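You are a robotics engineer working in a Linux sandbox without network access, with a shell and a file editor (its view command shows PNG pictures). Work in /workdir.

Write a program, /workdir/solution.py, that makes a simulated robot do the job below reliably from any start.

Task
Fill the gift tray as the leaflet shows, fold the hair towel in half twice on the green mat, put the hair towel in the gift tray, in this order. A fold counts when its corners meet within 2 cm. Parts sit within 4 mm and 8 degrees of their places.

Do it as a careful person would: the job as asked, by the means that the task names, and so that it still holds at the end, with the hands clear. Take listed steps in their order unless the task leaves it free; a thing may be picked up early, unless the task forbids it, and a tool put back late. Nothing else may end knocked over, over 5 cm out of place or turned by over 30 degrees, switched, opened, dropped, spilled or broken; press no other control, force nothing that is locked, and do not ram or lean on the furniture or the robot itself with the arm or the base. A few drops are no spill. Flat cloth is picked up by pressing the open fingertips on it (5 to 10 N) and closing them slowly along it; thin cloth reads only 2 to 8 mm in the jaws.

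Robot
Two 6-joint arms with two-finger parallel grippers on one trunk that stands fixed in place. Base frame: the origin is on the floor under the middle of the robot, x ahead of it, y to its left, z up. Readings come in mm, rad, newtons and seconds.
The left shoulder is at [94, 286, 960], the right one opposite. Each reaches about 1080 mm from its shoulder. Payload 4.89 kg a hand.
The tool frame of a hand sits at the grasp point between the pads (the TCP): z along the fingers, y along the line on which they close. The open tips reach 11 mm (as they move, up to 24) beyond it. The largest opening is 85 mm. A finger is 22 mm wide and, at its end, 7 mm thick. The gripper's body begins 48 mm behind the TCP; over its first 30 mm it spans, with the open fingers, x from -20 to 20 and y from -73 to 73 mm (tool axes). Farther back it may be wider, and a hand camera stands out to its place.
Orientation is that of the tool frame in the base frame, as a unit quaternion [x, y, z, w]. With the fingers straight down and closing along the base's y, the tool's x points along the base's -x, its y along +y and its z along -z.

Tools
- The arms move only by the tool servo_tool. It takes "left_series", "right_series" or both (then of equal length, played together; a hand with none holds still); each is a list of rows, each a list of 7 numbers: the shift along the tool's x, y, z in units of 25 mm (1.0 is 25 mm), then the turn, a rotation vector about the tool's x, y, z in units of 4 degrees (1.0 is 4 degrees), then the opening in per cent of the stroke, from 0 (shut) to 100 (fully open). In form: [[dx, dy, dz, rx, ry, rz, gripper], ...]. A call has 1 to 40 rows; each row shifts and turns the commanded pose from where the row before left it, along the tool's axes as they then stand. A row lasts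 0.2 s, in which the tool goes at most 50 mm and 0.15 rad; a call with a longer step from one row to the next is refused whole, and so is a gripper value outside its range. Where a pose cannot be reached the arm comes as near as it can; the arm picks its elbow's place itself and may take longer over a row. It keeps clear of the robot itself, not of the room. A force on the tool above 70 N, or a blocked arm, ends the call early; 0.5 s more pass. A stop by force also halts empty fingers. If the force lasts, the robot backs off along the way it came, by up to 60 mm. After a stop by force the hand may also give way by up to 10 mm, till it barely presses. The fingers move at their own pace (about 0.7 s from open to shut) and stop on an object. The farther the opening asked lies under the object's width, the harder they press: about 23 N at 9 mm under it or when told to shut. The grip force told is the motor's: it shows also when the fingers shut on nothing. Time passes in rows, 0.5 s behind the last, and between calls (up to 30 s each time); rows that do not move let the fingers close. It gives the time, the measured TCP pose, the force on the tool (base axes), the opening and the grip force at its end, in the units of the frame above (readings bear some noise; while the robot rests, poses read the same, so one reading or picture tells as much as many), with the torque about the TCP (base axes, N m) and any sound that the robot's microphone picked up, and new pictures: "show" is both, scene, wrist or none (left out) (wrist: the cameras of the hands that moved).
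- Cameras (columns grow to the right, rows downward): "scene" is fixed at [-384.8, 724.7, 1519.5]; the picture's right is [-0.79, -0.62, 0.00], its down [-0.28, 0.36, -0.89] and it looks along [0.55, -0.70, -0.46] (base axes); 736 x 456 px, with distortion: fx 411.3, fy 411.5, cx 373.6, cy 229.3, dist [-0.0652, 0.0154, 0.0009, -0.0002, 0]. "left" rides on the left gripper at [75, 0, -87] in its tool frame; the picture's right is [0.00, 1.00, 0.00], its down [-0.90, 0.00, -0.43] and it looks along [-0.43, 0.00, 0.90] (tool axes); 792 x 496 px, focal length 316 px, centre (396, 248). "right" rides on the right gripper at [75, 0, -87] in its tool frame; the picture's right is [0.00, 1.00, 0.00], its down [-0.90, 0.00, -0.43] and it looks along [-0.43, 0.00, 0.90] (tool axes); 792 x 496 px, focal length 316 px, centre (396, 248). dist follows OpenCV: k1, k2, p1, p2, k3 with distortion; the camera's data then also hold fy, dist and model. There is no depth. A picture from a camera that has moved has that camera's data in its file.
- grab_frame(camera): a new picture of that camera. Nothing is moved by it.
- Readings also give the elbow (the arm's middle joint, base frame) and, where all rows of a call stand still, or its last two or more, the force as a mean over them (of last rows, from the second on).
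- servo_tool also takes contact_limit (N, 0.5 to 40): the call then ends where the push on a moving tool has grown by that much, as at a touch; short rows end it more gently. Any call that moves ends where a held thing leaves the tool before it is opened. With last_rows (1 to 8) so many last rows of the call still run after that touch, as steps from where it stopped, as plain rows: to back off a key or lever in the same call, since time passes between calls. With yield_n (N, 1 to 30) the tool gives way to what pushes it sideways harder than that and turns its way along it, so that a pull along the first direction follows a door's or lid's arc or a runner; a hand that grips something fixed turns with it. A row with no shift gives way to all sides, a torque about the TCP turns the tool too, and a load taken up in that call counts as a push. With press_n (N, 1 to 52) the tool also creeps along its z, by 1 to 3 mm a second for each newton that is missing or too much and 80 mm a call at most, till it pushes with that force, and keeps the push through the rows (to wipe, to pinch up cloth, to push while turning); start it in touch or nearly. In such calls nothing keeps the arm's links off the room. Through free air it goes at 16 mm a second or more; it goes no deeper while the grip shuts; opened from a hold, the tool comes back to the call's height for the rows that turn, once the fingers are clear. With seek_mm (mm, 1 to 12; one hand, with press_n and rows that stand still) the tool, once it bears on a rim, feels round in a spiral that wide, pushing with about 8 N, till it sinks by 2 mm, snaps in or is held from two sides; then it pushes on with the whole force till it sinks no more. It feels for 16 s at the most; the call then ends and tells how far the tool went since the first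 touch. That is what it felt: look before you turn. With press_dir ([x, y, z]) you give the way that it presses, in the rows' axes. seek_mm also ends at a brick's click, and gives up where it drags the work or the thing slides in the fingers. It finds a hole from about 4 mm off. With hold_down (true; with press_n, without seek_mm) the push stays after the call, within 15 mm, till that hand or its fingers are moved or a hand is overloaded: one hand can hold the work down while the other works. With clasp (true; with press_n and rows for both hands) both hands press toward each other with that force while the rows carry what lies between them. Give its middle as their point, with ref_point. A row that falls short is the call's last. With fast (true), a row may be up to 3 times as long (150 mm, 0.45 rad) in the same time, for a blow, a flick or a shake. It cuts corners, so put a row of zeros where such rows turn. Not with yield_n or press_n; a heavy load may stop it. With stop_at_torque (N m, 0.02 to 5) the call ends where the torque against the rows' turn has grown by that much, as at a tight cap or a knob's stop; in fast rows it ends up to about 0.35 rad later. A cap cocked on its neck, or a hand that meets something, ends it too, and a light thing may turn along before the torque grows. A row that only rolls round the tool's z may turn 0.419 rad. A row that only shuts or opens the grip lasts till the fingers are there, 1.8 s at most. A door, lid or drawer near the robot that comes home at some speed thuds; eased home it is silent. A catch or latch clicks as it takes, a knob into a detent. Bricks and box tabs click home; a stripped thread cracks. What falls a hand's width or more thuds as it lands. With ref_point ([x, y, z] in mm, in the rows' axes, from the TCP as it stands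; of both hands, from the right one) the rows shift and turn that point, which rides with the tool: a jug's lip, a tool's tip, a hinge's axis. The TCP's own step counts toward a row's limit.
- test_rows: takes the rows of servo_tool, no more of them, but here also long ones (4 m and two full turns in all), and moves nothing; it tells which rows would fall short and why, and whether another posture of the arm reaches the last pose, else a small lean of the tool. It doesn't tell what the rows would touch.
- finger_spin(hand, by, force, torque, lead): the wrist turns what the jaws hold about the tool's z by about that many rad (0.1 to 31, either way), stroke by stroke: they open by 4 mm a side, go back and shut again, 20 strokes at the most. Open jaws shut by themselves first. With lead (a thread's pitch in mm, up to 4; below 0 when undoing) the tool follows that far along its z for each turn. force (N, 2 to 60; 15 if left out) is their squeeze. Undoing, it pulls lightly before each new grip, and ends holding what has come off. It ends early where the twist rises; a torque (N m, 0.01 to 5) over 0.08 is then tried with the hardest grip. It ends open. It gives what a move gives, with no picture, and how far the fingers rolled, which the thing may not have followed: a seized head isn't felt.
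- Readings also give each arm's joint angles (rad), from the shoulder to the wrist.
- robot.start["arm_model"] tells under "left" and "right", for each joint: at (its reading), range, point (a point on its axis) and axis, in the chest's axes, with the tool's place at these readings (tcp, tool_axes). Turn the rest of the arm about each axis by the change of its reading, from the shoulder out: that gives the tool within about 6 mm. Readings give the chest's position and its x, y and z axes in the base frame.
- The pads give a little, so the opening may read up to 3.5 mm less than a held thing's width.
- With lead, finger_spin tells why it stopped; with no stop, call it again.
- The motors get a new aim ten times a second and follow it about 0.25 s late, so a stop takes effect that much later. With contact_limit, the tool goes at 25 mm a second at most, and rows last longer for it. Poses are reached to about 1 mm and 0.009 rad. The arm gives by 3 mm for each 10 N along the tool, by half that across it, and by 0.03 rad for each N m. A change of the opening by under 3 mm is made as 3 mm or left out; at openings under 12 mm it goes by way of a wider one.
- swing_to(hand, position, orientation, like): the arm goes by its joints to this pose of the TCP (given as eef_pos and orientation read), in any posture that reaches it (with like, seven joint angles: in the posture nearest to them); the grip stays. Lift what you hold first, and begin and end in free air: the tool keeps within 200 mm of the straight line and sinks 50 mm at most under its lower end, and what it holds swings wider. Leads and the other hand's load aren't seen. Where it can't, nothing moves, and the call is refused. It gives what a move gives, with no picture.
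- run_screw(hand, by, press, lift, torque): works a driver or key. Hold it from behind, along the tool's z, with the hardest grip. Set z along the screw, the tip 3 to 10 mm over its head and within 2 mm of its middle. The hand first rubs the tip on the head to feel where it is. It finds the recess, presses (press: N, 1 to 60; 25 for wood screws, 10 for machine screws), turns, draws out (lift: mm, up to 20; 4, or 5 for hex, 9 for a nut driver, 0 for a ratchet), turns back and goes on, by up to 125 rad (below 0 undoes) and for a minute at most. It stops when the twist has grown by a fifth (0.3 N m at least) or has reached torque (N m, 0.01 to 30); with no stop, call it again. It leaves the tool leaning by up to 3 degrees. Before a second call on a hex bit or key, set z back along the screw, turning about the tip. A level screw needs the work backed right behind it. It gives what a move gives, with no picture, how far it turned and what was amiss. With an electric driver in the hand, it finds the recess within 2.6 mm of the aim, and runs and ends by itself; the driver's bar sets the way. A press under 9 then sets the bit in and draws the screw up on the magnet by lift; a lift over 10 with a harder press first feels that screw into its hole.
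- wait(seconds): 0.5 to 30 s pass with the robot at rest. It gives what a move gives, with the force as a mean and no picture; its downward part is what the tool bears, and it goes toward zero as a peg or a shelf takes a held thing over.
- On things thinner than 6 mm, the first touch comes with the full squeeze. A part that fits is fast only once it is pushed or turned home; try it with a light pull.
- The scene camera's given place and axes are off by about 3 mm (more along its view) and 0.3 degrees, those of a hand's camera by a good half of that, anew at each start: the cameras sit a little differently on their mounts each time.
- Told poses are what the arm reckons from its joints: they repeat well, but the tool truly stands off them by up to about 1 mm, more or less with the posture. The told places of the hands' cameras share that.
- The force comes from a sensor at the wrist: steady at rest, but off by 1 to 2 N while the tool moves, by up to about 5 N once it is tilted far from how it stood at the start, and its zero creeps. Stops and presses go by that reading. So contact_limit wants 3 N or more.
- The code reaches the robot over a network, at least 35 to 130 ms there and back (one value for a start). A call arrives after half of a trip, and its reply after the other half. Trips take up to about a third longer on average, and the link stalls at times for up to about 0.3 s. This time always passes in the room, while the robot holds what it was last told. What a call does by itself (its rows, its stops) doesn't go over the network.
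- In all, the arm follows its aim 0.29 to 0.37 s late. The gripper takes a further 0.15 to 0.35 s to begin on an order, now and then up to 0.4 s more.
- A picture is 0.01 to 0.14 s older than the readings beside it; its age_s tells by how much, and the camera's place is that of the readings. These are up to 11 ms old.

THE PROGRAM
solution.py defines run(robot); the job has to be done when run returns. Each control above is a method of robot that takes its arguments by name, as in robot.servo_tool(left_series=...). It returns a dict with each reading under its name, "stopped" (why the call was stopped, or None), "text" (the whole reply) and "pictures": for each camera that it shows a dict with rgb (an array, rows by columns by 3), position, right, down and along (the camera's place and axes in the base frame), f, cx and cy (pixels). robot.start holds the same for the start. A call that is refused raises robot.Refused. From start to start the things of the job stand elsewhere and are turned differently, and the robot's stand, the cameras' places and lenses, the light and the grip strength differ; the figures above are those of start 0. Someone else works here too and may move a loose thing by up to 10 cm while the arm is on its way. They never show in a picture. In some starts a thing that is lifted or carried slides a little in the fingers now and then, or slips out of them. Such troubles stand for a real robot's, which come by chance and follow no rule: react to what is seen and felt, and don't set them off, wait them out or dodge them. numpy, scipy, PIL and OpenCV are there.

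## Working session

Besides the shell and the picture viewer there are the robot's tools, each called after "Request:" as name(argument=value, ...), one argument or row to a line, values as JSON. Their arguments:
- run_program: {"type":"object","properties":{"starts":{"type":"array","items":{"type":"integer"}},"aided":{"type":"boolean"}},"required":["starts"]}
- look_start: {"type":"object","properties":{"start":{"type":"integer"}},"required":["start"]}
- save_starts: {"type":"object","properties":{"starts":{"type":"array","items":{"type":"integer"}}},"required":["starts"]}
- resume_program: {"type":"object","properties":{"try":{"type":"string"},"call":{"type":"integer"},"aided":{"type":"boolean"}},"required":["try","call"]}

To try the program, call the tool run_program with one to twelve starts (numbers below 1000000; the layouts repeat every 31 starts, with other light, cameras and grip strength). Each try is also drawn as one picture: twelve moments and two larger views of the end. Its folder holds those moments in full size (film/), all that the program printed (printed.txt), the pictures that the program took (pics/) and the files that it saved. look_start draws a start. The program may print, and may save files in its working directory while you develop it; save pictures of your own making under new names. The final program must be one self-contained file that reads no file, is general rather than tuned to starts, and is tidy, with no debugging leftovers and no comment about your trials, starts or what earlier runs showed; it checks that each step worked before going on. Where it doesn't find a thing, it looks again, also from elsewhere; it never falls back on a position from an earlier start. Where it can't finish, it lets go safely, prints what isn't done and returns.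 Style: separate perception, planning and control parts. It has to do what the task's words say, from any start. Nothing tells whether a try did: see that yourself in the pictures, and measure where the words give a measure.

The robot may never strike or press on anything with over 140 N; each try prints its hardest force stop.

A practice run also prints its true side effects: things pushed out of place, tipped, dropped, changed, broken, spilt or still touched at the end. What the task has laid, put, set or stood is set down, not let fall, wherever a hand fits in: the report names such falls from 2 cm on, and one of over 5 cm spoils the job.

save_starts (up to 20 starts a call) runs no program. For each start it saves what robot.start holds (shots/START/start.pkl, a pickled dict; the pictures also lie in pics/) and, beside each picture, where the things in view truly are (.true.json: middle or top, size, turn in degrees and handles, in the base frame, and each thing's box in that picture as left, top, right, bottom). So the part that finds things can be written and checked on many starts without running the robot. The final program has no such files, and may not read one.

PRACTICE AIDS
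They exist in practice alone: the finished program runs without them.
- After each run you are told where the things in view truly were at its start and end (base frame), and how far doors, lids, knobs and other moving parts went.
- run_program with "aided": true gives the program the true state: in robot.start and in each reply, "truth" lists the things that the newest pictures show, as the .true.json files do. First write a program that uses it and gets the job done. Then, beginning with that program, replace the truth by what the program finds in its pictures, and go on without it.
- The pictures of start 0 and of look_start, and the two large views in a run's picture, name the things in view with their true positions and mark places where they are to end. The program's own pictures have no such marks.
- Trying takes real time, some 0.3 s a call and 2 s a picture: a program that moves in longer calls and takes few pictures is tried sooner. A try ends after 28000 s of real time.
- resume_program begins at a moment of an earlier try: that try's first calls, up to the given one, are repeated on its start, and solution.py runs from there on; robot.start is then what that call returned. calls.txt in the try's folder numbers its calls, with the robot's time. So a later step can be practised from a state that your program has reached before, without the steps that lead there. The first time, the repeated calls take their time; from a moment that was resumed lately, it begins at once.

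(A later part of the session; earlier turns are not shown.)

```bash
cd /workdir; cat src/c_cloth.py src/d_plan.py
```

```text
def view_shift(first, second, around, size):
    """How far the table appears shifted in one view against another from the same place, or None."""
    step, reach = 0.5, 24

    def detail(view):
        level = np.log(view.plan(around, (size, size), MAT_TOP, step).rgb.mean(-1) + 4)
        return level - cv2.GaussianBlur(level, (0, 0), 4 / step)

    likeness = cv2.matchTemplate(detail(first), detail(second)[reach:-reach, reach:-reach], cv2.TM_CCOEFF_NORMED)
    rows, columns = np.array(np.unravel_index(likeness.argmax(), likeness.shape)) - reach
    return around.point(rows * step, columns * step) - around.o if likeness.max() > 0.4 else None


@dataclass
class Corner:
    """A pointed place of an outline, with the directions of its two edges."""
    tip: np.ndarray
    edges: np.ndarray
    angle: float

    @property
    def outward(self):
        return -unit(self.edges.sum(0))


@dataclass
class Sheet:
    """Cloth that lies as a rectangle; its corners are near right, far right, far left and near left."""
    corners: np.ndarray
    rounded: float = 0.0  # how far the outline stays from the corner that it fills least
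    hem_left: bool = False

    @property
    def frame(self):
        a, b, c, d = self.corners
        return Frame(self.corners.mean(0), bearing(c + d - a - b) - np.pi / 2)

    @property
    def sides(self):
        """The widths at the right and left end, then the lengths of the near and far edge."""
        return np.linalg.norm(self.corners[[0, 3, 0, 1]] - self.corners[[1, 2, 3, 2]], axis=1)

    def corner(self, k):
        edges = [unit(self.corners[(k + step) % 4] - self.corners[k]) for step in (1, -1)]
        return Corner(self.corners[k], np.array(edges), np.pi / 2)

    def measures(self, size, slack):
        return bool((np.abs(self.sides - np.repeat(size, 2)) < np.repeat(slack, 2)).all())


class Cloth:
    """The towel's outline at a height, as all the given views agree on it."""

    STEP = 1.5

    def __init__(self, views, mat, tray):
        plans = [view.plan(mat.moved(0, 100), (800, 1100), MAT_TOP + 4, self.STEP) for view in views]
        places = plans[0].places()
        back = mat.local(places)[..., 0]
        on_mat, on_tray = mat.holds(places, np.array(MAT_SIZE) - 24), tray.holds(places, np.add(TRAY_SIZE, 10))
        free = (back > TABLE_EDGE + 3) & (back < LEAFLET_FOOT) & ~(on_tray & (tray.local(places)[..., 0] < DIVIDER))
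        seen = np.any([plan.seen for plan in plans], axis=0)
        mask = seen & np.all([self.towel_mask(plan, on_mat, on_tray, free) | ~plan.seen for plan in plans], axis=0)
        self.on_tray = (mask & on_tray).sum() * self.STEP ** 2 > 2500
        self.white = places[mask & np.any([self.white_mask(plan) for plan in plans], axis=0)]
        contours, _ = cv2.findContours(np.uint8(mask), cv2.RETR_EXTERNAL, cv2.CHAIN_APPROX_NONE)
        contour = max(contours, key=cv2.contourArea, default=np.zeros((1, 1, 2), np.int32))
        columns, rows = contour[:, 0].T
        self.share = cv2.contourArea(contour) * self.STEP ** 2 / (TOWEL_WIDTH * TOWEL_LENGTH)  # of the open towel's area
        self.found = self.share > 0.1
        self.outline = plans[0].place(rows, columns)
        self.hidden = ndimage.binary_dilation(~seen, iterations=3)[rows, columns]
        self.centre = (self.outline.min(0) + self.outline.max(0)) / 2

    @staticmethod
    def white_mask(plan):
        colours = Colours(plan.rgb)
        bright = np.percentile(np.append(plan.rgb[plan.seen & colours.terry(), 0], 255), 60)
        return plan.seen & colours.pale() & (plan.rgb[..., 2] > 0.58 * bright)

    @classmethod
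    def towel_mask(cls, plan, on_mat, on_tray, free):
        """Yellow terry together with the white hem and stripe, which are looked for where nothing else is white."""
        colours = Colours(plan.rgb)
        terry = colours.terry() | (on_mat & colours.wood() & (colours.yellow > 0.35))
        terry &= ~on_tray | (colours.yellow - colours.red > 0.45)
        terry = ndimage.binary_opening(terry & plan.seen, iterations=2)
        near = ndimage.distance_transform_edt(~terry) * cls.STEP < 14
        white = cls.white_mask(plan)
        broad = ndimage.binary_dilation(ndimage.binary_opening(white & ~on_mat, np.ones((15, 15))), iterations=3)
        white &= near & free & ~broad
        return ndimage.binary_opening(ndimage.binary_closing(terry | white, np.ones((5, 5))), np.ones((3, 3)))

    def tips(self):
        """The places where the outline comes to a point."""
        way = np.r_[0, np.cumsum(np.linalg.norm(np.diff(self.outline, axis=0), axis=1))]
        stations = np.arange(0, way[-1], 1.0)
        points = np.stack([np.interp(stations, way, values) for values in (*self.outline.T, self.hidden)], 1)
        line, hidden = ndimage.gaussian_filter1d(points[:, :2], 2, axis=0, mode="wrap"), points[:, 2]
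        ahead, behind = (np.roll(line, shift, axis=0) - line for shift in (-36, 36))
        sense = np.sign(cv2.contourArea(np.float32(line), True))
        angles = sense * (np.arctan2(*behind.T[::-1]) - np.arctan2(*ahead.T[::-1])) % (2 * np.pi)
        pointed = (angles == ndimage.minimum_filter1d(angles, 51, mode="wrap")) & (angles < 140 * DEG)
        return [Corner(line[k], np.array([unit(ahead[k]), unit(behind[k])]), angles[k])
                for k in np.flatnonzero(pointed & (hidden == 0))]

    def inner_spots(self):
        """Places on the cloth: just inside its corners, the sharpest first, and then anywhere, the deepest first."""
        outline = np.float32(self.outline)
        grid = self.centre + np.array(list(itertools.product(range(-240, 241, 30), repeat=2)))
        depths = np.array([cv2.pointPolygonTest(outline, xy, True) for xy in grid.tolist()])
        tips = sorted(self.tips(), key=lambda corner: corner.angle)
        return ([corner.tip - inset * corner.outward for inset in (36, 56) for corner in tips]
                + [grid[k] for k in np.argsort(-depths)[:12] if depths[k] > 15])

    def stripe_between(self, a, b):
        """How much of the white stripe shows where it would meet a long edge from a to b, from 0 to 1."""
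        shares = [0.0]
        for shift, slant, side in itertools.product(range(-30, 31, 6), (-10, 0, 10), (-90, 90)):
            line = Frame((a + b) / 2 + shift * unit(b - a), bearing(b - a) + (side + slant) * DEG)
            along, across = line.local(self.white).T
            shares.append(len(np.unique(along[(np.abs(across) < 2.5) & (along > 10) & (along < 100)] // 5)) / 18)
        return max(shares)

    def sheet(self, away):
        """The rectangle that the cloth fills, its far edge toward a direction; None if it fills none."""
        centre, size, angle = cv2.minAreaRect(np.float32(self.outline))
        frame = Frame(np.array(centre, float), (angle + 90 * (size[0] > size[1])) * DEG).facing(away)
        half, corners = np.sort(size) / 2, []
        for signs in np.array([[-1, -1], [1, -1], [1, 1], [-1, 1]]):
            inset = half - frame.local(self.outline[~self.hidden]) * signs
            lines = []
            for across, along in (inset.T, inset.T[::-1]):
                edge = (across < np.minimum(along, 35)) & (along > 18) & (along < 115)
                if edge.sum() < 25:
                    return None
                lines.append(np.polyfit(along[edge], across[edge], 1))
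            (slope_u, inset_u), (slope_v, inset_v) = lines
            meeting = np.linalg.solve([[1, -slope_u], [-slope_v, 1]], [inset_u, inset_v])
            corners.append(frame.point(*(signs * (half - meeting))))
        corners = np.array(corners)
        rounded = max(np.linalg.norm(self.outline - corner, axis=1).min() for corner in corners)
        astray = max(abs(cv2.pointPolygonTest(np.float32(corners), point, True))
                     for point in self.outline[~self.hidden][::4].tolist())
        self.dbg = round(rounded), round(astray)
        along = frame.local(self.white)[:, 1]
        hem_left = np.sign(along[np.abs(along) > half[1] - 20]).sum() > np.sign(along[np.abs(along) < 30]).sum()
        self.dbg += int(np.sign(along[np.abs(along) > half[1] - 20]).sum()), int(np.sign(along[np.abs(along) < 30]).sum())
        return Sheet(corners, rounded, hem_left) if rounded < 25 and astray < 24 else None


def stripe_showing(view, spine):
    """How many mm of the white stripe have come up over the second fold, which runs along a frame's u."""
    plan = view.plan(spine, (64, 90), MAT_TOP + 18, 0.4)
    colours = Colours(plan.rgb)
    terry = plan.seen & colours.terry()
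    red = np.median(np.append(plan.rgb[terry, 0], 255))
    beside = (ndimage.distance_transform_edt(~terry) * plan.step < 10) & (colours.red > -0.1) & plan.seen
    width = float(np.percentile((np.clip((plan.rgb[..., 2] / red - 0.7) / 0.15, 0, 1) * beside).sum(1), 80) * plan.step)
    note(f' w{width:.1f}', end='')
    return width


def corner_spread(view, corner, z):
    """How far apart the layers end at a corner, from the dark lines along their edges."""
    step, gaps = 0.5, []
    for along, inward in (corner.edges, corner.edges[::-1]):
        patch = Frame(corner.tip + 45 * along + 42 * inward, bearing(inward) - np.pi / 2)
        plans = [view.plan(patch.moved(0, 0, slant * DEG), (50, 110), z, step) for slant in range(-12, 13, 2)]
        strength = 0.0
        for plan in plans:
            level = ndimage.gaussian_filter(np.log(plan.rgb[..., 0] + 4), (4, 0.6))
            lines = ndimage.grey_closing(level, (1, 13)) - level
            strength = np.maximum(strength, np.percentile(lines * plan.seen, 35, axis=0))
        colours = Colours(plans[len(plans) // 2].rgb)
        red = colours.rgb[..., 0]
        cloth = (colours.terry() | colours.pale()) & (red > 0.6 * np.median(red[:, 100:]))
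        outer = np.argmax(ndimage.binary_opening(cloth.mean(0) > 0.5, np.ones(6)))
        edges = np.flatnonzero((strength == ndimage.maximum_filter1d(strength, 13)) & (strength > 0.06))
        gaps.append((edges.max(initial=outer) - outer) * step)
    note(f' e{gaps[0]:.0f},{gaps[1]:.0f}', end='')
    return length(gaps)


# ================================================================ planning

ROW_TIME = 0.2
ROW_TURN = 0.14
SAFE = TABLE + 140


class Arm:
    """Closed-form kinematics of one arm in its elbow-up posture."""

    def __init__(self, model, chest):
        pts = np.array(model["point"], float) + chest
        axis = np.array(model["axis"], float)
        self.base = pts[0]
        self.limits = np.array(model["range"], float)[[0, 1, 3, 4, 5, 6]]
        self.mirror = -axis[0][2]
        side = axis[1]

        def in_plane(a, b):
            return length((b - a) - ((b - a) @ side) * side)

        self.upper = in_plane(pts[1], pts[3])
        self.fore = in_plane(pts[3], pts[4])
        self.shoulder_offset = (pts[1] - pts[0]) @ side
        self.wrist_offset = (pts[5] - pts[0]) @ side
        self.wrist = (pts[6] - pts[5]) @ axis[5] * self.mirror
        self.hand = (np.array(model["tcp"]) + chest - pts[5]) @ np.array(model["tool_axes"])[2]

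    def solve(self, pose):
        """Joint angles and link points for a pose, or None where it is out of reach."""
        z = pose.R[:, 2]
        centre = pose.p - self.hand * z
        radius = length((centre - self.base)[:2])
        if radius < 1.5 * abs(self.wrist_offset):
            return None
        azimuth = bearing(centre - self.base) - np.arcsin(self.wrist_offset / radius)
        ahead = at(heading(azimuth), 0.0)
        side = np.cross(UP, ahead)
        if abs(z @ side) > 0.95:
            return None
        neck = unit(np.cross(z, side))
        wrist = centre - self.wrist * neck - self.wrist_offset * side
        r, h = (wrist - self.base) @ ahead, wrist[2] - self.base[2]
        bend = (r * r + h * h - self.upper ** 2 - self.fore ** 2) / (2 * self.upper * self.fore)
        if abs(bend) > 1:
            return None
        bend = np.arccos(bend)
        lift = np.arctan2(r, h) - np.arctan2(self.fore * np.sin(bend), self.upper + self.fore * np.cos(bend))
        pitch = np.arctan2(neck[2], neck @ ahead)
        roll = np.arctan2(pose.R[:, 1] @ neck, -pose.R[:, 0] @ neck)
        joints = np.array([-self.mirror * azimuth, lift, bend, lift + bend + pitch,
                           np.arccos(-self.mirror * z @ side), -self.mirror * roll])
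        elbow = self.base + self.upper * (np.sin(lift) * ahead + np.cos(lift) * UP)
        return joints, dict(side=side, elbow=elbow, wrist=wrist, neck=neck, centre=centre)


class Room:
    """Tells which poses the arms reach clear of each other and of the leaflets and wall behind the mat."""

    RADII = np.array([42, 42, 42, 42, 42, 38, 25, 25, 12.0])
    GAP = 8.0
    SPARE = 4.0  # mm more that plans keep, so that small errors in carrying them out do no harm

    def __init__(self, start):
        self.arms = {h: Arm(start["arm_model"][h], np.array(start["chest position"])) for h in HANDS}
        self.mat = self.tray = None
        self.filled = False

    def body(self, hand, pose, spare=0.0):
        """Points along the forearm, wrist, gripper and camera, or None where the pose cannot be taken."""
        arm = self.arms[hand]
        joints, link = arm.solve(pose) or (None, None)
        if link is None or joints[2] < 0.17 + 0.04 * spare:
            return None
        if (np.abs(joints - arm.limits.mean(1)) + 0.05 + 0.01 * spare > np.ptp(arm.limits, axis=1) / 2).any():
            return None
        inward, nape = link["side"] * np.sign(arm.wrist_offset), link["centre"] - 100 * link["neck"]
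        z = pose.R[:, 2]
        tool = pose.p + np.array([[0, 0, -140], [0, 0, -70], [0, 30, -50], [0, -30, -50], [30, 0, -100],
                                  [75, 0, -95], [0, 0, -40], [0, 0, 10]]) @ pose.R.T
        ends = np.vstack([link["elbow"], link["wrist"], link["wrist"] - 35 * inward, link["wrist"] + 60 * inward,
                          link["wrist"], nape, nape - 35 * link["neck"], link["centre"],
                          link["centre"] - 35 * z, link["centre"] + 100 * z, tool]).reshape(-1, 2, 1, 3)
        points = ends[:, 0] + np.linspace(0, 1, 10)[:, None] * (ends[:, 1] - ends[:, 0])
        knuckles = pose.p[2] - 48 * z[2] - np.abs(pose.R[2, :2]) @ [20, 63]
        if tool[5, 2] < TABLE + 50 + spare or knuckles < TABLE + 2 + spare / 2:
            return None
        return None if (self.clearance(points) < self.RADII[:, None] - 4 + spare).any() else points

    def clearance(self, points):
        """How far points are from the leaflets, the wall and the bottles in the tray."""
        if self.mat is None:
            return np.inf
        back, height = self.mat.local(points)[..., 0], points[..., 2] - TABLE
        to_leaflet = np.maximum(0.87 * (LEAFLET_FOOT - back) + 0.49 * height, height - LEAFLET_HEIGHT)
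        gaps = [to_leaflet, WALL - back]
        if self.filled:
            beside = np.abs(self.tray.moved(WELL_ROW, PARTS[1].seat).local(points)) - [20, 78]
            gaps.append(np.linalg.norm(np.maximum(at(beside, height - 95), 0), axis=-1))
        return np.min(gaps, axis=0)

    def allows(self, poses, spare=0.0):
        bodies = [self.body(hand, pose, spare) for hand, pose in poses.items()]
        if any(body is None for body in bodies):
            return False
        if len(bodies) == 1:
            return True
        apart = np.linalg.norm(bodies[0][:, None, :, None] - bodies[1][None, :, None, :], axis=-1).min((2, 3))
        return bool((apart - self.RADII[:, None] - self.RADII).min() > self.GAP + spare)

    def allows_tracks(self, tracks, resting=None, spare=0.0):
        return all(self.allows({**(resting or {}), **dict(zip(tracks, poses))}, spare) for poses in zip(*tracks.values()))

    def allows_legs(self, *legs):
        """Whether hands can go through these sets of waypoints one after the other, with any other hand at rest."""
        ways = {h: [pose for leg in legs for pose in leg[h]] for h in legs[0]}
        resting = {h: self.rest(h) for h in HANDS if h not in ways}
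        return (self.allows_tracks(ways, resting, self.SPARE)
                and self.allows_tracks(make_tracks(ways, 240.0), resting, self.SPARE))

    def has_footing(self, grip):
        """Whether half-open fingers at a grip stand on the table off the tray, or within the tray's bay."""
        fingers = grip.p + np.array(list(itertools.product((-12, 12), (-37, 37), (-8, 20)))) @ grip.R.T
        if self.tray.holds(fingers, np.add(TRAY_SIZE, 6)).any():
            return self.tray.moved(BAY, 0).holds(fingers, np.subtract(BAY_SIZE, 24)).all()
        return self.mat.local(fingers)[:, 0].min() > TABLE_EDGE - 10

    def way(self, hand, start, goal):
        """Waypoints over the table that one hand can follow, turning the long way round if need be; or None."""
        rest = self.rest(hand)
        middle = start.toward(goal, 0.5).p
        turned = [Pose(p, tool_axes(side * np.pi / 2)) for p in (middle, rest.p) for side in (1, -1)]
        for stops in ([], [rest], *([pose] for pose in turned), *([a, b] for a, b in itertools.permutations([rest, *turned[2:]], 2))):
            way = overhead_way(start, *stops, goal)
            if self.allows_tracks(make_tracks({hand: way}, 240.0)):
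                return way
        return None

    def route(self, starts, goals):
        """Tracks that bring hands to their goals: at once or one after the other; or None."""
        ways = {h: self.way(h, starts[h], goal) for h, goal in goals.items()}
        if None in ways.values():
            return None
        options = [ways] + [{**ways, h: [starts[h]] * len(ways[other_hand(h)]) + ways[h]} for h in HANDS if len(ways) > 1]
        for option in options:
            tracks = make_tracks(option, 240.0)
            if self.allows_tracks(tracks, starts):
                return tracks
        return None

    def nearest(self, xy, hands=HANDS):
        return sorted(hands, key=lambda h: length(self.arms[h].base[:2] - xy))

    def outward(self, hand, xy):
        """The direction in which an arm reaches for a place."""
        return unit(xy - self.arms[hand].base[:2])

    def rest(self, hand):
        """A pose out of the other hand's way."""
        poses = [Pose(np.array([480.0, SIDE[hand] * y, TABLE + 340]), tool_axes(0.0)) for y in (460, 380, 300, 220)]
        return next((pose for pose in poses if self.allows({hand: pose}, 3 * self.SPARE)), poses[-1])


def make_tracks(ways, speed, eased=False):
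    """One pose a row through each hand's waypoints, in step; `eased` starts and stops gently."""
    legs = max(len(way) for way in ways.values()) - 1
    ways = {h: list(way) + [way[-1]] * (legs + 1 - len(way)) for h, way in ways.items()}
    rows = np.array([max(max(length(w[k + 1].p - w[k].p) / (speed * ROW_TIME), w[k].angle_to(w[k + 1]) / ROW_TURN)
                         for w in ways.values()) for k in range(legs)])
    if eased:
        pace = np.convolve(np.ones(max(1, int(np.ceil(rows.sum())))), np.hanning(6)[1:-1])
        times = np.cumsum(pace) / pace.sum() * rows.sum()
    else:
        rows = np.ceil(rows - 1e-3)
        times = np.arange(max(1, rows.sum())) + 1
    stations = np.interp(times, np.r_[0, np.cumsum(rows + 1e-9)], np.arange(legs + 1))
    stations = [(min(int(s), legs - 1), s) for s in stations]
    return {h: [way[k].toward(way[k + 1], s - k) for k, s in stations] for h, way in ways.items()}


def overhead_way(start, *goals):
    """Up, across above everything that stands on the table, and down."""
    return [start] + [pose.raised(max(pose.p[2], SAFE)) for pose in (start, *goals)] + [goals[-1]]


def viewpoint(target, height, yaw, toward, slant, lead):
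    """The pose whose camera sees a point from a height, slanting `toward` it and `lead` off the fingers' line."""
    axes = swing(toward, slant) @ tool_axes(yaw, -lead)
    return Pose(at(target - toward * height * np.tan(slant), TABLE + height) - axes @ CAMERA, axes)


def finger_room(xy, yaw, opening, obstacles):
    """How far the open fingers at a place stay from the other parts."""
    gaps = [25.0]
    for u, v in np.abs(Frame(xy, yaw).local(np.reshape(obstacles, (-1, 2)))):
        gaps.append(np.hypot(max(u - 12, 0), max(v - opening / 2 - 22, 0)) - BOTTLE_RADIUS)
    return min(gaps)


def low_way(start, goal, bottles, gap):
    """The shortest way with one bend between two places that keeps a gap to the standing bottles, or None."""
    bottles = np.reshape(bottles, (-1, 2))
    gaps = np.minimum(gap, np.linalg.norm(bottles - start, axis=1) - 1)
    bends = (start + goal) / 2 + np.array(list(itertools.product(range(-120, 121, 20), repeat=2)))
    for bend in sorted(bends, key=lambda xy: length(xy - start) ** 2 + length(xy - goal) ** 2):
        points = np.vstack([np.linspace(start, bend, 30), np.linspace(bend, goal, 30)])
        if (np.linalg.norm(points[:, None] - bottles, axis=-1) > gaps).all():
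            return [start, bend, goal]
    return None


def wall_distance(tray, points):
    """How far points are from the tray's outer walls and its divider."""
    local = tray.local(points)
    outside = (np.abs(local) - np.array(TRAY_SIZE) / 2 + 2).max(-1)
    across = np.minimum(np.abs(outside), np.maximum(np.abs(local[..., 0] - DIVIDER), outside))
    return np.hypot(across, np.maximum(points[..., 2] - TRAY_RIM, 0)) - 2


def jaw_room(tray, grip, opening):
    """How far the open fingers at a grip, and the space between them, stay from the tray's walls."""
    points = itertools.product((-11, 0, 11), np.linspace(-1, 1, 25) * (opening / 2 + 8), (0, 18))
    return float(wall_distance(tray, grip.p + np.array(list(points)) @ grip.R.T).min())


def elbow_room(room, hand, pose, bottles):
    """How far a hand stays, but for its fingertips, from the table, the tray's walls and the standing bottles."""
    points = room.body(hand, pose)[:-1]
    poles = np.maximum(np.linalg.norm(points[:, :, None, :2] - np.reshape(bottles, (-1, 2)), axis=-1) - BOTTLE_RADIUS, 0)
    to_bottles = np.hypot(poles.min(-1, initial=np.inf), np.maximum(points[..., 2] - TRAY_FLOOR - BOTTLE_HEIGHT, 0))
    gaps = to_bottles, wall_distance(room.tray, points) + 2, points[..., 2] - TABLE
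    return float((np.min(gaps, axis=0) - room.RADII[:-1, None]).min())


def plan_retrieval(room, part, lying, bottles):
    """A hand, the width it spans, its grip on a fallen part, and the pose in which it stands that in the bay; or None.

    Where the hand has no room to lean so far, it lays the part down in the bay, top toward the arm, for a second go.
    """
    top, bay, plans = lying.R[:, 2], room.tray.point(BAY, 0), []
    spans = [(unit(at(lying.R[:2, k], 0.0)), width) for k, width in enumerate(SOAP_SIZE[:2] if part.hue is None else [None, part.width])
             if width and abs(lying.R[2, k]) < 0.5]
    levelling = turn(np.cross(UP, top), np.arcsin(top[2])) if top[2] < 0.9 else np.eye(3)
    for (across, width), hand, lean, about, stands in itertools.product(spans, HANDS, range(-60, 61, 6), (90, -90), (True, False)):
        axes = turn(across, lean * DEG) @ tool_axes(bearing(across) + about * DEG)
        grip = Pose(lying.p + max(finger_depth(axes, 0) - 12, 0) * UP, axes)
        righting, height = (lying.R.T, part.height / 2) if stands else (levelling, 20.0)
        final_lean = np.arccos(np.clip(-righting[2] @ axes[:, 2], -1, 1)) / DEG
        if final_lean > 64 or not room.allows({hand: grip}, room.SPARE):
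            continue
        free = min(elbow_room(room, hand, grip, bottles), 3 * jaw_room(room.tray, grip, width + 16))
        for spin in range(0, 360, 30) if free > -8 else ():
            move = turn(UP, spin * DEG) @ righting
            down = Pose(at(bay, TRAY_FLOOR + height) + move @ (grip.p - lying.p), move @ axes)
            if room.allows({hand: down}, room.SPARE) and elbow_room(room, hand, down, bottles) > 0:
                detour = 0 if stands else 24 + 10 * (move @ top)[:2] @ room.outward(hand, bay)
                plans.append(((abs(lean) + final_lean) / 20 + grip.angle_to(down) + detour - 2 * min(free, 8), hand, width, grip, down))
    for _, hand, width, grip, down in sorted(plans, key=lambda plan: plan[0]):
        if room.allows_legs({hand: [grip.raised(SAFE), grip, grip.raised(SAFE), down.raised(SAFE), down]}):
            note(f' [{hand[0]} lean {np.degrees(np.arccos(-grip.R[2, 2])):.0f}>{np.degrees(np.arccos(-down.R[2, 2])):.0f} free {elbow_room(room, hand, grip, bottles):.0f}]', end='')
            return hand, width, grip, down
    return None
```

```bash
cd /workdir; cat src/d_plan2.py src/e_control.py
```

```text
# Openings in mm with which a pinch takes the top layer of two, a single layer, and both layers of two.
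NIP, PINCH, GRASP = 24.0, 47.0, 52.0


def finger_depth(axes, opening):
    """How far the lowest corner of the fingertips is under the grasp point."""
    return float(np.abs(axes[2]) @ [11, opening / 2 + 7, FINGER_TIP])


def fingertips(xy, height, axes, opening=4.0):
    """The pose that has the fingertips over a point, their lowest corner at a height above the table."""
    return Pose(at(xy - FINGER_TIP * axes[:2, 2], TABLE + height + finger_depth(axes, opening)), axes)


def drawn_back(pose, distance, rise):
    """A pose that is higher and farther back from where the leaning fingers point."""
    return pose.shifted(at(-distance * unit(pose.R[:2, 2]), rise))


def pressed(grip):
    """The lowest pose to which a hand may go when it feels for the cloth."""
    return grip.raised(MAT_TOP + finger_depth(grip.R, PINCH) - 6)


def descents(grips):
    return {h: [grip.raised(SAFE), pressed(grip)] for h, grip in grips.items()}


def plan_place(mat):
    """The place for the open towel: across the robot, on the mat, and as near to the middle of the reach as it can be.

    Where that is across the mat as well, it lies between the table's front edge and the leaflet.
    """
    square = mat if abs(wrap(mat.yaw)) < 55 * DEG else mat.moved(16, 0).facing([1.0, 0.0], np.pi / 2)
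    extent = np.abs(mat.facing(square.u, np.pi / 2).local(mat.corners(MAT_SIZE))).max(0)
    slack = np.maximum(extent - [TOWEL_WIDTH / 2, TOWEL_LENGTH / 2 + 6], 0)
    return square.moved(*np.clip(square.local([793.0, 0.0]), -slack, [slack[0], 0]))


@dataclass
class Spreading:
    """A hand's part in lifting the towel by two corners and trailing it on to a place, away (1) or back (-1)."""
    hand: str
    grip: Pose
    axes: np.ndarray
    place: Frame
    sense: float

    def way(self, half):
        """Where the towel is stretched, where the trailing starts, and the trailing itself."""
        profile = [(-50 * self.sense, 320), (-176, 252), (-150, 236), (-94, 198), (88, 25), (114, 10)]
        return [fingertips(self.place.point(self.sense * u, SIDE[self.hand] * half), height, self.axes)
                for u, height in profile]

    def legs(self, half):
        """The whole way, from above the grip, for hands that start twice `half` apart."""
        above = self.grip.raised(SAFE)
        return [above, pressed(self.grip), above, *self.way(half)[:2], self.way(half)[0], *self.way(195)]


def times_held(xy, held):
    """In how many rounds on end the corner at a place was held; `held` pairs the last round's places with counts."""
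    return max((times for place, times in held if length(place - xy) < 90), default=0)


def corner_pairs(cloth, place, held, missed):
    """Pairs of the outline's tips, left one first, those likeliest to span an uppermost long edge first."""
    def doubt(pair):
        left, right = (corner.tip for corner in pair)
        span = abs(length(left - right) - TOWEL_LENGTH) + 100 * (abs(length(left - right) - TOWEL_WIDTH) < 25)
        blunt = sum(max(corner.angle / DEG - 105, 0) for corner in pair)
        misses = sum(length(tip - xy) < 50 for tip in (left, right) for xy in missed)
        striped = max(cloth.stripe_between(left, right) - 0.4, 0) / 0.6
        times = times_held(left, held), times_held(right, held)
        stale = all(times) * (200 - 150 * striped) + np.interp(times, (1, 2, 3), (0, 150, 400)).sum()
        return span + 2.5 * blunt + 100 * misses + stale - (90 + 600 * max(cloth.share - 0.65, 0)) * striped

    pairs = itertools.combinations(sorted(cloth.tips(), key=lambda corner: -place.local(corner.tip)[1]), 2)
    return sorted(((left, right) for left, right in pairs if length(left.tip - right.tip) > 150), key=doubt)


def spreadings(room, place, sense, hand, corner, partner):
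    """A hand's workable ways to take a corner, the best first: upright and shutting along the edge to be held."""
    along, across = sorted(corner.edges, key=lambda edge: -edge @ (partner.tip - corner.tip))
    inward = unit(along + unit(along + across) * (1.3 if corner.angle > 70 * DEG else 9))
    spots = corner.tip + np.outer([31, 42, 55, 70], inward)
    spot = spots[np.argmax(room.mat.local(spots)[:, 0] > TABLE_EDGE + 16)]
    lining_up = wrap(place.yaw - SIDE[hand] * np.pi / 2 - bearing(along))
    half = min(length(corner.tip - partner.tip) / 2 - 28, 160)
    failures = collections.Counter()
    turns = itertools.product((0, 20, -20, 45, -45, 70, -70, 90), (0, 14, -14, 26, -26, 38, -38, -48), (0, 180))
    for twist, tilt, about in sorted(turns, key=lambda t: abs(t[0]) + abs(t[1]) + t[2] / 20):
        yaw = bearing(along) + (SIDE[hand] * 90 + twist + about) * DEG
        grip = fingertips(spot, 2, tool_axes(yaw, tilt * DEG), PINCH)
        if not (failures[twist, about] < 2 and room.has_footing(grip)
                and room.allows_tracks(descents({hand: grip}), spare=room.SPARE)):
            continue
        for lean, aside in itertools.product((20, 32, 44, 54), (0, 25, -25, 55, 80)):
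            axes = swing(heading(place.yaw + SIDE[hand] * aside * DEG), lean * DEG) @ tool_axes(yaw + lining_up)
            spreading = Spreading(hand, grip, axes, place, sense)
            if room.allows_legs({hand: spreading.legs(half)}):
                yield spreading
                break
        else:
            failures[twist, about] += 1


def plan_opening(room, place, pairs):
    """Both hands' parts for the first pair of corners that can be lifted, and half their distance at the start.

    The held edge is laid down on the side where it was picked up, or else it would stay turned over as a flap.
    """
    for left, right in pairs:
        side = np.sign(leftward(right.tip - left.tip) @ (left.outward + right.outward))
        for sense in (side, -side):
            options = [itertools.islice(spreadings(room, place, sense, *choice), 5)
                       for choice in (("left", left, right), ("right", right, left))]
            for both in itertools.product(*options):
                half = min(length(both[0].grip.p - both[1].grip.p) / 2, 160)
                if room.allows_legs({spreading.hand: spreading.legs(half) for spreading in both}):
                    return both, half
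    return None


def lengthwise_ways(room, sheet, strip, hand):
    """A hand's workable ways from the middle of a short edge up, and down again to leave a strip; the easiest first."""
    start = sheet.frame.facing(unit(strip.u - [0.5, 0]) if abs(strip.u @ sheet.frame.u) < 0.5 else strip.u)
    across, along = start.local((sheet.corners[2:] if hand == "left" else sheet.corners[:2]).mean(0))
    side = np.sign(along)
    slack = side * np.clip((TOWEL_LENGTH - sheet.sides[2:].mean()) / 2, 0, 6)
    swivel, top = wrap(strip.yaw - start.yaw), strip.point(114, 0)
    turning = [(Frame(start.o + share * (top - start.o), start.yaw + share * swivel), 170, 16 + 9 * share, 0)
               for share in np.arange(0, 1, 12 * DEG / abs(swivel))] if abs(swivel) > DEG else []
    laying = [(strip.moved(u, 0), height, roll, 0) for u, height, roll in
              ((114, 148, 25), (65, 121, 30), (28, 86, 38), (-34, 23, 48), (-54, 5.5, 50))]
    path = [(start, 7, 0, 1), (start.moved(5, 0), 97, 14, 0.45), *turning, *laying]
    options = itertools.product((1.0, 0.8, 0.6, 0.4), range(-32, 25, 8), range(-40, 41, 8), (0, 180))
    for awkward, share, first, last, about in sorted(
            (60 * (1 - share) + abs(first - 5) + abs(last - first) / 4 + abs(last - 5) / 2 + about / 60, share, first, last, about)
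            for share, first, last, about in options):
        def pose(frame, height, roll, skew):
            yaw = frame.yaw + (skew * 18 - side * 90) * DEG
            tilt = np.interp(roll, (14, 25 if turning else 38), (first, last)) * DEG
            axes = swing(frame.u, share * roll * DEG) @ swing(heading(yaw), tilt) @ tool_axes(yaw + about * DEG)
            return fingertips(frame.point(across + 5.5 - 6 * share, along - 28 * side + slack * (roll > 0)), height, axes)

        if all(room.allows({hand: pose(*path[k])}, room.SPARE) for k in (0, -1, -5)):
            way = [pose(*stage) for stage in path]
            if room.has_footing(way[0]) and room.allows_legs(descents({hand: way[0]}), {hand: way + [drawn_back(way[-1], 45, 84)]}):
                yield awkward, way, (share, first, last, about)


def strip_places(room, sheet):
    """Where the towel may be laid when folded once, on the mat and with its left end toward the tray; the best first."""
    if sheet.frame.u @ room.mat.u > 0.7:
        strips = [sheet.frame.moved(u, v) for u in range(-65, 86, 25) for v in (0, -26 - room.mat.local(sheet.frame.o)[1])]
    else:
        strips = [room.mat.moved(u, v) for u in range(49, 98, 16) for v in (16, 24, 31)]
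    places = []
    for strip in strips:
        corners = strip.moved(4, 0).corners((TOWEL_WIDTH / 2 + 16, TOWEL_LENGTH + 20))
        sequel = room.mat.holds(strip.o, np.subtract(MAT_SIZE, TOWEL_WIDTH / 2 + 4)) and plan_crosswise_fold(room, Sheet(corners))
        if sequel:
            places.append((2 * sequel.awkward + abs(room.tray.local(strip.o)[0] - BAY) / 8 + abs(sheet.frame.local(strip.o)[1]) / 20, strip))
    return sorted(places, key=lambda place: place[0])


def plan_lengthwise_fold(room, sheet):
    """Both hands' ways and the frame of the strip that they leave, or None."""
    best = (np.inf, None)
    for trouble, strip in strip_places(room, sheet)[:12]:
        options = [itertools.islice(lengthwise_ways(room, sheet, strip, hand), 3) for hand in HANDS]
        for left, right in itertools.product(*options) if trouble < best[0] else []:
            ways, awkward = {"left": left[1], "right": right[1]}, trouble + left[0] + right[0]
            if awkward < best[0] and room.allows_legs(descents({h: way[0] for h, way in ways.items()}), ways):
                best = (awkward, (ways, strip)); dbg = (*room.mat.local(strip.o).round().astype(int).tolist(), round(wrap(strip.yaw - sheet.frame.yaw) / DEG), left[2], right[2])
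    if best[1]: note(' F1', str(dbg).replace(' ', ''), end='')
    return best[1]


@dataclass
class Carry:
    """A hand's way to carry the strip's left end over to the right one, whose outer corner is the frame's."""
    hand: str
    frame: Frame
    span: float
    about: float
    first: float  # degrees that the fingers lean across the strip at the start,
    last: float  # and at the end
    roll: float  # degrees that they lean the way they go, to reach the right end

    SHORT, HOP, FARTHEST = 104.0, 4.0, 44.0

    @property
    def awkward(self):
        return abs(self.first) + abs(self.last - self.first) + self.roll / 3

    @property
    def grip(self):
        return self.pose(self.span - 38.5, 11, GRASP, 0.0)

    def pose(self, v, height, opening=10.0, share=1.0):
        """The fingertips so far from the right end, after a share of the way over."""
        frame, tilt = self.frame, self.first + share * (self.last - self.first)
        axes = (swing(-frame.v, np.interp(v, (0, 200), (self.roll, 0)) * DEG)
                @ swing(frame.u, tilt * DEG) @ tool_axes(frame.yaw + self.about))
        return fingertips(frame.point(-34 + 3 * share, v), height, axes, opening)

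    def arc(self, further=0.0):
        angles = np.linspace(0, np.pi, 13)[1:]
        return [self.pose(np.interp(share, (0, 1), (self.span - 38.5, self.SHORT)) - further, 11 + 23 * share + rise, share=share)
                for share, rise in zip((1 - np.cos(angles)) / 2, 90 * np.sin(angles))]

    def hop(self, further):
        """The arc's last part over again, that much further on; pulled along low, the whole towel would slide."""
        return self.arc(further)[-4:]

    def away(self):
        return [self.pose(v, height, 50) for v, height in ((0, 34), (-8, 74), (-8, 134))]


def plan_crosswise_fold(room, strip):
    """The least awkward way to carry one end of the strip over to the other, or None."""
    left, right = strip.corners[2], strip.corners[1]
    frame = Frame(right, bearing(left - right) - np.pi / 2)
    options = itertools.product(room.nearest(strip.frame.o), (0, np.pi), (0, 12, -12, 22, 32), (0, 12, 22, 32), (0, 12, 24, 34, 42))
    for carry in sorted((Carry(hand, frame, length(left - right), *rest) for hand, *rest in options), key=lambda c: c.awkward):
        hand, way = carry.hand, carry.arc() + carry.hop(Carry.FARTHEST + 2 * STRIPE) + carry.away()
        if (room.has_footing(carry.grip) and room.allows_tracks({hand: [pressed(carry.grip), *carry.away()]})
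                and room.allows_legs(descents({hand: carry.grip}), {hand: way})):
            note_f2[:] = [hand[0], carry.first, carry.last, carry.roll, round(carry.about)]
            return carry
    return None


def plan_sweep(room, frame):
    """A hand and the way on which its spread fingertips brush just over the folded towel, out to its open end."""
    for tilt, hand, side in itertools.product((0, -15, 15, -30, 30), room.nearest(frame.o), (1, -1)):
        axes = swing(frame.v, tilt * DEG) @ tool_axes(frame.yaw + side * np.pi / 2)
        way = [fingertips(frame.point(-58, v), height, axes) for v, height in ((140, 60), (140, 30), (85, 30), (40, 38), (-5, 38), (-5, 90))]
        if room.allows_legs({hand: [way[0].raised(SAFE), *way]}):
            return hand, way
    return None


def spatula(yaw, roll, tilt=0.0):
    """Fingers that shut along a heading and point back along it by `roll`, so that one lies under the other."""
    return swing(heading(yaw), -roll * DEG) @ tool_axes(yaw - np.pi / 2, tilt * DEG)


def towing(spine, tray, first, tilt, roll):
    """Ways that tow the folded towel by its spine: up to the tray's side, over its wall, down in the bay, and away."""
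    gate = tray.point(BAY, -185)
    run = length(gate - spine.o)
    handles = [spine.o, spine.point(0, 0.1 * run), gate - 0.4 * run * tray.v + 0.12 * ((gate - spine.o) @ tray.u) * tray.u, gate]
    approach, tail = [], spine.point(0, -120)
    for share in np.linspace(0, 1, 11)[1:]:
        head = np.array([(1 - share) ** 3, 3 * share * (1 - share) ** 2, 3 * share ** 2 * (1 - share), share ** 3]) @ handles
        tail = head - 120 * unit(head - tail)
        rise = max(0.0, 2 * share - 1)
        approach.append(Pose(at(head, TABLE + 50 + 45 * rise),
                             spatula(bearing(head - tail), 45 * (1 - rise), np.interp(share, (0, 0.5), (first, tilt)))))
    along = tray.yaw + np.pi / 2
    over = [Pose(at(tray.point(BAY, v), TABLE + 95), spatula(along, 0, tilt)) for v in (-100, 82)]
    down, *out = (Pose(at(tray.point(BAY, v), TRAY_FLOOR + height), spatula(along, roll, tilt / 2))
                  for v, height in ((64, 38), (82, 66), (95, 135)))
    return approach, over, [down], out


def plan_stowing(room, packet, tray):
    """A hand, its pose just before the folded towel's spine, and the ways that tow it into the bay."""
    spine = Frame(packet.corners[2:].mean(0), packet.frame.yaw)
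    for roll, first, tilt, hand in itertools.product((35, 30, 25, 20), (0, 10, 16), (0, 10, 20, 30), HANDS):
        ready = Pose(at(spine.point(0, 20), MAT_TOP + 42), spatula(spine.yaw + np.pi / 2, 45, first))
        ways = towing(spine, tray, first, tilt, roll)
        taking = [ready.shifted(at(-v * spine.v, -z)) for v, z in ((0, 16), (39, 23))]
        if room.allows_legs({hand: [ready.raised(SAFE), *taking]}, *({hand: way} for way in ways)):
            note(f' tow {hand[0]}{first},{tilt},{roll}', end='')
            return hand, ready, ways
    return None


def plan_slide(room, start, goal):
    """A hand, and the poses between which its spread fingers push the cloth from one frame to another."""
    for tilt, hand, about in itertools.product((0, 15, 30), room.nearest((start.o + goal.o) / 2), (0, 180)):
        axes = tool_axes(start.yaw + about * DEG, (-1) ** (about > 0) * tilt * DEG)
        first = Pose(at(start.o, TABLE + 75), axes)
        last = Pose(at(goal.o, TABLE + 75), turn(UP, wrap(goal.yaw - start.yaw)) @ axes)
        if room.allows_legs(descents({hand: first}), {hand: [pressed(last), last.raised(SAFE)]}):
            return hand, first, last
    raise Setback("the towel is out of reach")


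def plan_trailing(room, hand, start, place):
    """A way on which one hand lifts the towel till it hangs free and then trails it on to a place; or None."""
    onward, facing = unit(place.o - start.p[:2]), bearing(-start.R[:, 0])
    ends = [(0, 190), (0, -190), (80, 170), (80, -170), (-70, 170), (-70, -170), (100, 0), (-70, 0)]
    lines = sorted((place.point(*end) - place.o for end in ends), key=lambda line: unit(line) @ onward < -0.4)
    for line, height, lean, turned in itertools.product(lines, (420, 300), (0, 20, 35, 50), (0, 45, -45, 90, -90, 180)):
        axes = swing(room.outward(hand, place.o), lean * DEG) @ tool_axes(facing + turned * DEG)
        above = [start.raised(max(start.p[2], SAFE)), Pose(at(start.p[:2] - 60 * room.outward(hand, start.p[:2]), TABLE + height), axes)]
        way = [*above, fingertips(place.o - 0.8 * line, height, axes), fingertips(place.o + line, 25, axes)]
        if room.allows({hand: way[-1]}, room.SPARE) and room.allows_legs({hand: way}):
            return way
    return None


def plan_fetching(room, cloth, place, missed):
    """A hand and a grip, at a corner if it can be, from which it can trail the towel on to a place."""
    spots = sorted(cloth.inner_spots(), key=lambda spot: sum(length(spot - xy) < 40 for xy in missed))
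    for spot, lean, turned in itertools.product(spots, (0, 15, 30), (0, 90, -90, 45, -45)):
        for hand in room.nearest((spot + place.o) / 2):
            grip = fingertips(spot, 2, swing(room.outward(hand, spot), lean * DEG) @ tool_axes(place.yaw + turned * DEG), PINCH)
            if room.has_footing(grip) and room.allows_legs(descents({hand: grip})) and plan_trailing(room, hand, grip, place):
                return hand, grip
    raise Setback("the towel is out of reach")


# ================================================================= control

class Hands:
    """Turns poses in the base frame into servo rows and keeps the latest readings."""

    GIVE = 0.3  # mm that the arm yields along the tool for each newton

    def __init__(self, robot, room):
        self.robot, self.room = robot, room
        self.reply = robot.start
        self.aim = {h: self.pose(h) for h in HANDS}
        self.jaws = {h: min(self.opening(h), STROKE) for h in HANDS}
        self.camera_error = {h: np.zeros(3) for h in HANDS}
        self.gains = {}

    def pose(self, hand):
        return Pose(np.array(self.reply[hand + "_eef_pos"], float),
                    Rotation.from_quat(self.reply[hand + "_orientation"]).as_matrix())

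    def opening(self, hand):
        return float(self.reply[hand + "_opening"])

    def force(self, hand):
        return np.array(self.reply[hand + "_wrist_force"], float)

    def view(self, hand):
        picture = grab(self, hand)["pictures"][hand]
        settings = picture, self.opening(hand), self.pose(hand).R @ self.camera_error[hand]
        if self.gains.get(hand) is None and self.room.mat is not None:
            self.gains[hand] = white_balance(View(*settings), self.room.mat)
        return View(*settings, self.gains.get(hand))

    def rows(self, hand, poses, openings):
        rows, now = [], self.aim[hand]
        for pose, opening in zip(poses, openings):
            shift = now.R.T @ (pose.p - now.p) / 25.0
            spin = Rotation.from_matrix(now.R.T @ pose.R).as_rotvec(degrees=True) / 4.0
            rows.append([float(v) for v in (*shift, *spin, np.clip(opening / STROKE * 100, 0, 100))])
            now = pose
        return rows

    def play(self, tracks, jaws=None, **options):
        """Run the tracks, with one opening or one for each row in `jaws`; False if they were stopped."""
        if not self.room.allows_tracks(tracks, self.aim):
            note_fail(self, tracks)
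            raise Setback("the arms cannot take that way")
        count = len(next(iter(tracks.values())))
        jaws = {h: np.broadcast_to((jaws or {}).get(h, self.jaws[h]), count) for h in tracks}
        for first in range(0, count, 40):
            part = slice(first, first + 40)
            series = {h + "_series": self.rows(h, tracks[h][part], jaws[h][part]) for h in tracks}
            try:
                self.reply = self.robot.servo_tool(**series, **options)
            except self.robot.Refused as refusal:
                raise Setback(str(refusal)) from refusal
            for hand in tracks:
                aim, now = tracks[hand][part][-1], self.pose(hand)
                if "press_n" in options:
                    aim = now.shifted(-self.GIVE * options["press_n"] * UP)
                elif self.reply["stopped"] or length(aim.p - now.p) > 2.5 or aim.angle_to(now) > 0.02:
                    aim = now
                self.aim[hand], self.jaws[hand] = aim, float(jaws[hand][part][-1])
            if self.reply["stopped"]:
                note_stop(self, options)
                return False
        return True

    def tracks(self, ways, speed, eased=False):
        return make_tracks({h: [self.aim[h], *way] for h, way in ways.items()}, speed, eased)

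    def move(self, ways, speed=240.0, jaws=None, eased=False, **options):
        """Go through each hand's waypoints; anything that stops the hands on the way is a setback."""
        if not self.play(self.tracks(ways, speed, eased), jaws, **options):
            raise Setback(self.reply["stopped"])

    def feel(self, hand, goal, limit, speed=25.0):
        """Go toward a pose till the hand meets something; True if it did."""
        return not self.play(self.tracks({hand: [goal]}, speed), contact_limit=limit)

    def set_jaws(self, openings, rows=1, rest=2):
        """Change the openings over so many rows, with the hands at rest."""
        jaws = {h: np.r_[np.linspace(self.jaws[h], v, rows + 1)[1:], [v] * rest] for h, v in openings.items()}
        return self.play({h: [self.aim[h]] * (rows + rest) for h in openings}, jaws)

    def travel(self, choices, jaws=None):
        """Go to the first of the given sets of goals that can be reached, with any other hand out of the way."""
        room = self.room
        rests = {h: room.rest(h) for h in HANDS}
        idle = {h: rest for h, rest in rests.items() if length(self.aim[h].p - rest.p) > 5}
        for goals in choices:
            if not room.allows({**rests, **goals}, room.SPARE / 2):
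                continue
            legs = [room.route(self.aim, {**idle, **goals})]
            if None in legs:
                legs = [room.route(self.aim, rests), room.route(rests, goals)]
            if None not in legs:
                if not all(self.play(tracks, jaws) for tracks in legs):
                    raise Setback(self.reply["stopped"])
                return goals
        raise Setback("no way to get there")

    def rise(self, hand):
        """Rise from the table, drawing the arm in where it is at the end of its reach."""
        now = self.aim[hand]
        for rise in (SAFE - now.p[2]) * UP - np.outer([0, 30, 60], at(self.room.outward(hand, now.p[:2]), 0.0)):
            tracks = self.tracks({hand: [now.shifted(rise)]}, 100)
            if rise[2] > 0 and self.room.allows_tracks(tracks, self.aim):
                self.play(tracks)
                break

    def withdraw(self, hand):
        """Rise and, where there is a way, go to rest."""
        self.rise(hand)
        tracks = self.room.route(self.aim, {hand: self.room.rest(hand)})
        if tracks:
            self.play(tracks)

    def retire(self):
        """Open the fingers and take both hands well away from the work."""
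        for hand in sorted(HANDS, key=lambda h: -self.aim[h].p[2]):
            with contextlib.suppress(Setback):
                self.set_jaws({hand: max(self.opening(hand) + 12, 35)})
                self.withdraw(hand)

    def look(self, target, height, yaws, hands=HANDS, slants=(0, 10, 20, 30, 40), lead=12.0, jaws=None):
        """A view of a point on the table, as straight from above as the arms allow."""
        choices = [{h: viewpoint(target, height, yaw, toward, slant * DEG, lead * DEG)}
                   for slant in slants for h in self.room.nearest(target, hands) for yaw in yaws
                   for toward in (heading(yaw), self.room.outward(h, target))]
        hand, = self.travel(choices, jaws)
        return self.view(hand)

    def look_around(self, target, height):
        """Views of a point on the table that slant in from three sides."""
        sights = [(h, bearing(self.room.outward(h, target)) + yaw * DEG, lean * DEG)
                  for lean in (0, 15, 30) for h in self.room.nearest(target) for yaw in (0, 180, 45, -45)]
        for hand, yaw, lean in sights:
            ways = np.tan(lean) * self.room.outward(hand, target) + 0.3 * heading(yaw + np.array([120, 0, -120]) * DEG).T
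            poses = [viewpoint(target, height, yaw, unit(way), np.arctan(length(way)), 0.0) for way in ways]
            if self.room.allows_legs({hand: poses}):
                return [self.view(*self.travel([{hand: pose}], {hand: 0.0})) for pose in poses]
        return []

    def calibrate(self, hand, spot, height):
        """Find the camera's offset on its mount: it changes sides when the hand turns round under it."""
        ahead = bearing(spot - self.room.arms[hand].base[:2])
        views, axes = [], []
        for side in (1, -1):
            yaws = ahead + side * np.array([90, 70, 110]) * DEG
            views.append(self.look(spot, height, yaws, [hand], slants=[0], lead=0.0))
            axes.append(self.pose(hand).R[:2, :2])
        shift = view_shift(*views, Frame(spot, ahead), 0.4 * height)
        if shift is not None:
            self.camera_error[hand][:2] += np.linalg.solve(axes[0] - axes[1], shift)

    def pinch(self, hand, lean):
        """Press the open fingers on the cloth and shut them, the one toward `lean` staying put; True if they hold."""
        start, opening = self.aim[hand], self.jaws[hand]
        jaws = np.r_[np.linspace(opening, 0, 11)[1:], 0, 0]
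        shut = opening - np.maximum(np.r_[opening, jaws[:-1]], 10)
        shut_fully = self.play({hand: [start.shifted(at(lean, 0.0) * gone / 2) for gone in shut]}, {hand: jaws},
                               press_n=7, press_dir=[float(v) for v in -start.R[2]])
        return shut_fully and self.holds_cloth(hand) and self.opening(hand) > 2.8

    def holds_cloth(self, hand):
        return self.jaws[hand] == 0 and 1.2 < self.opening(hand) < 19
```

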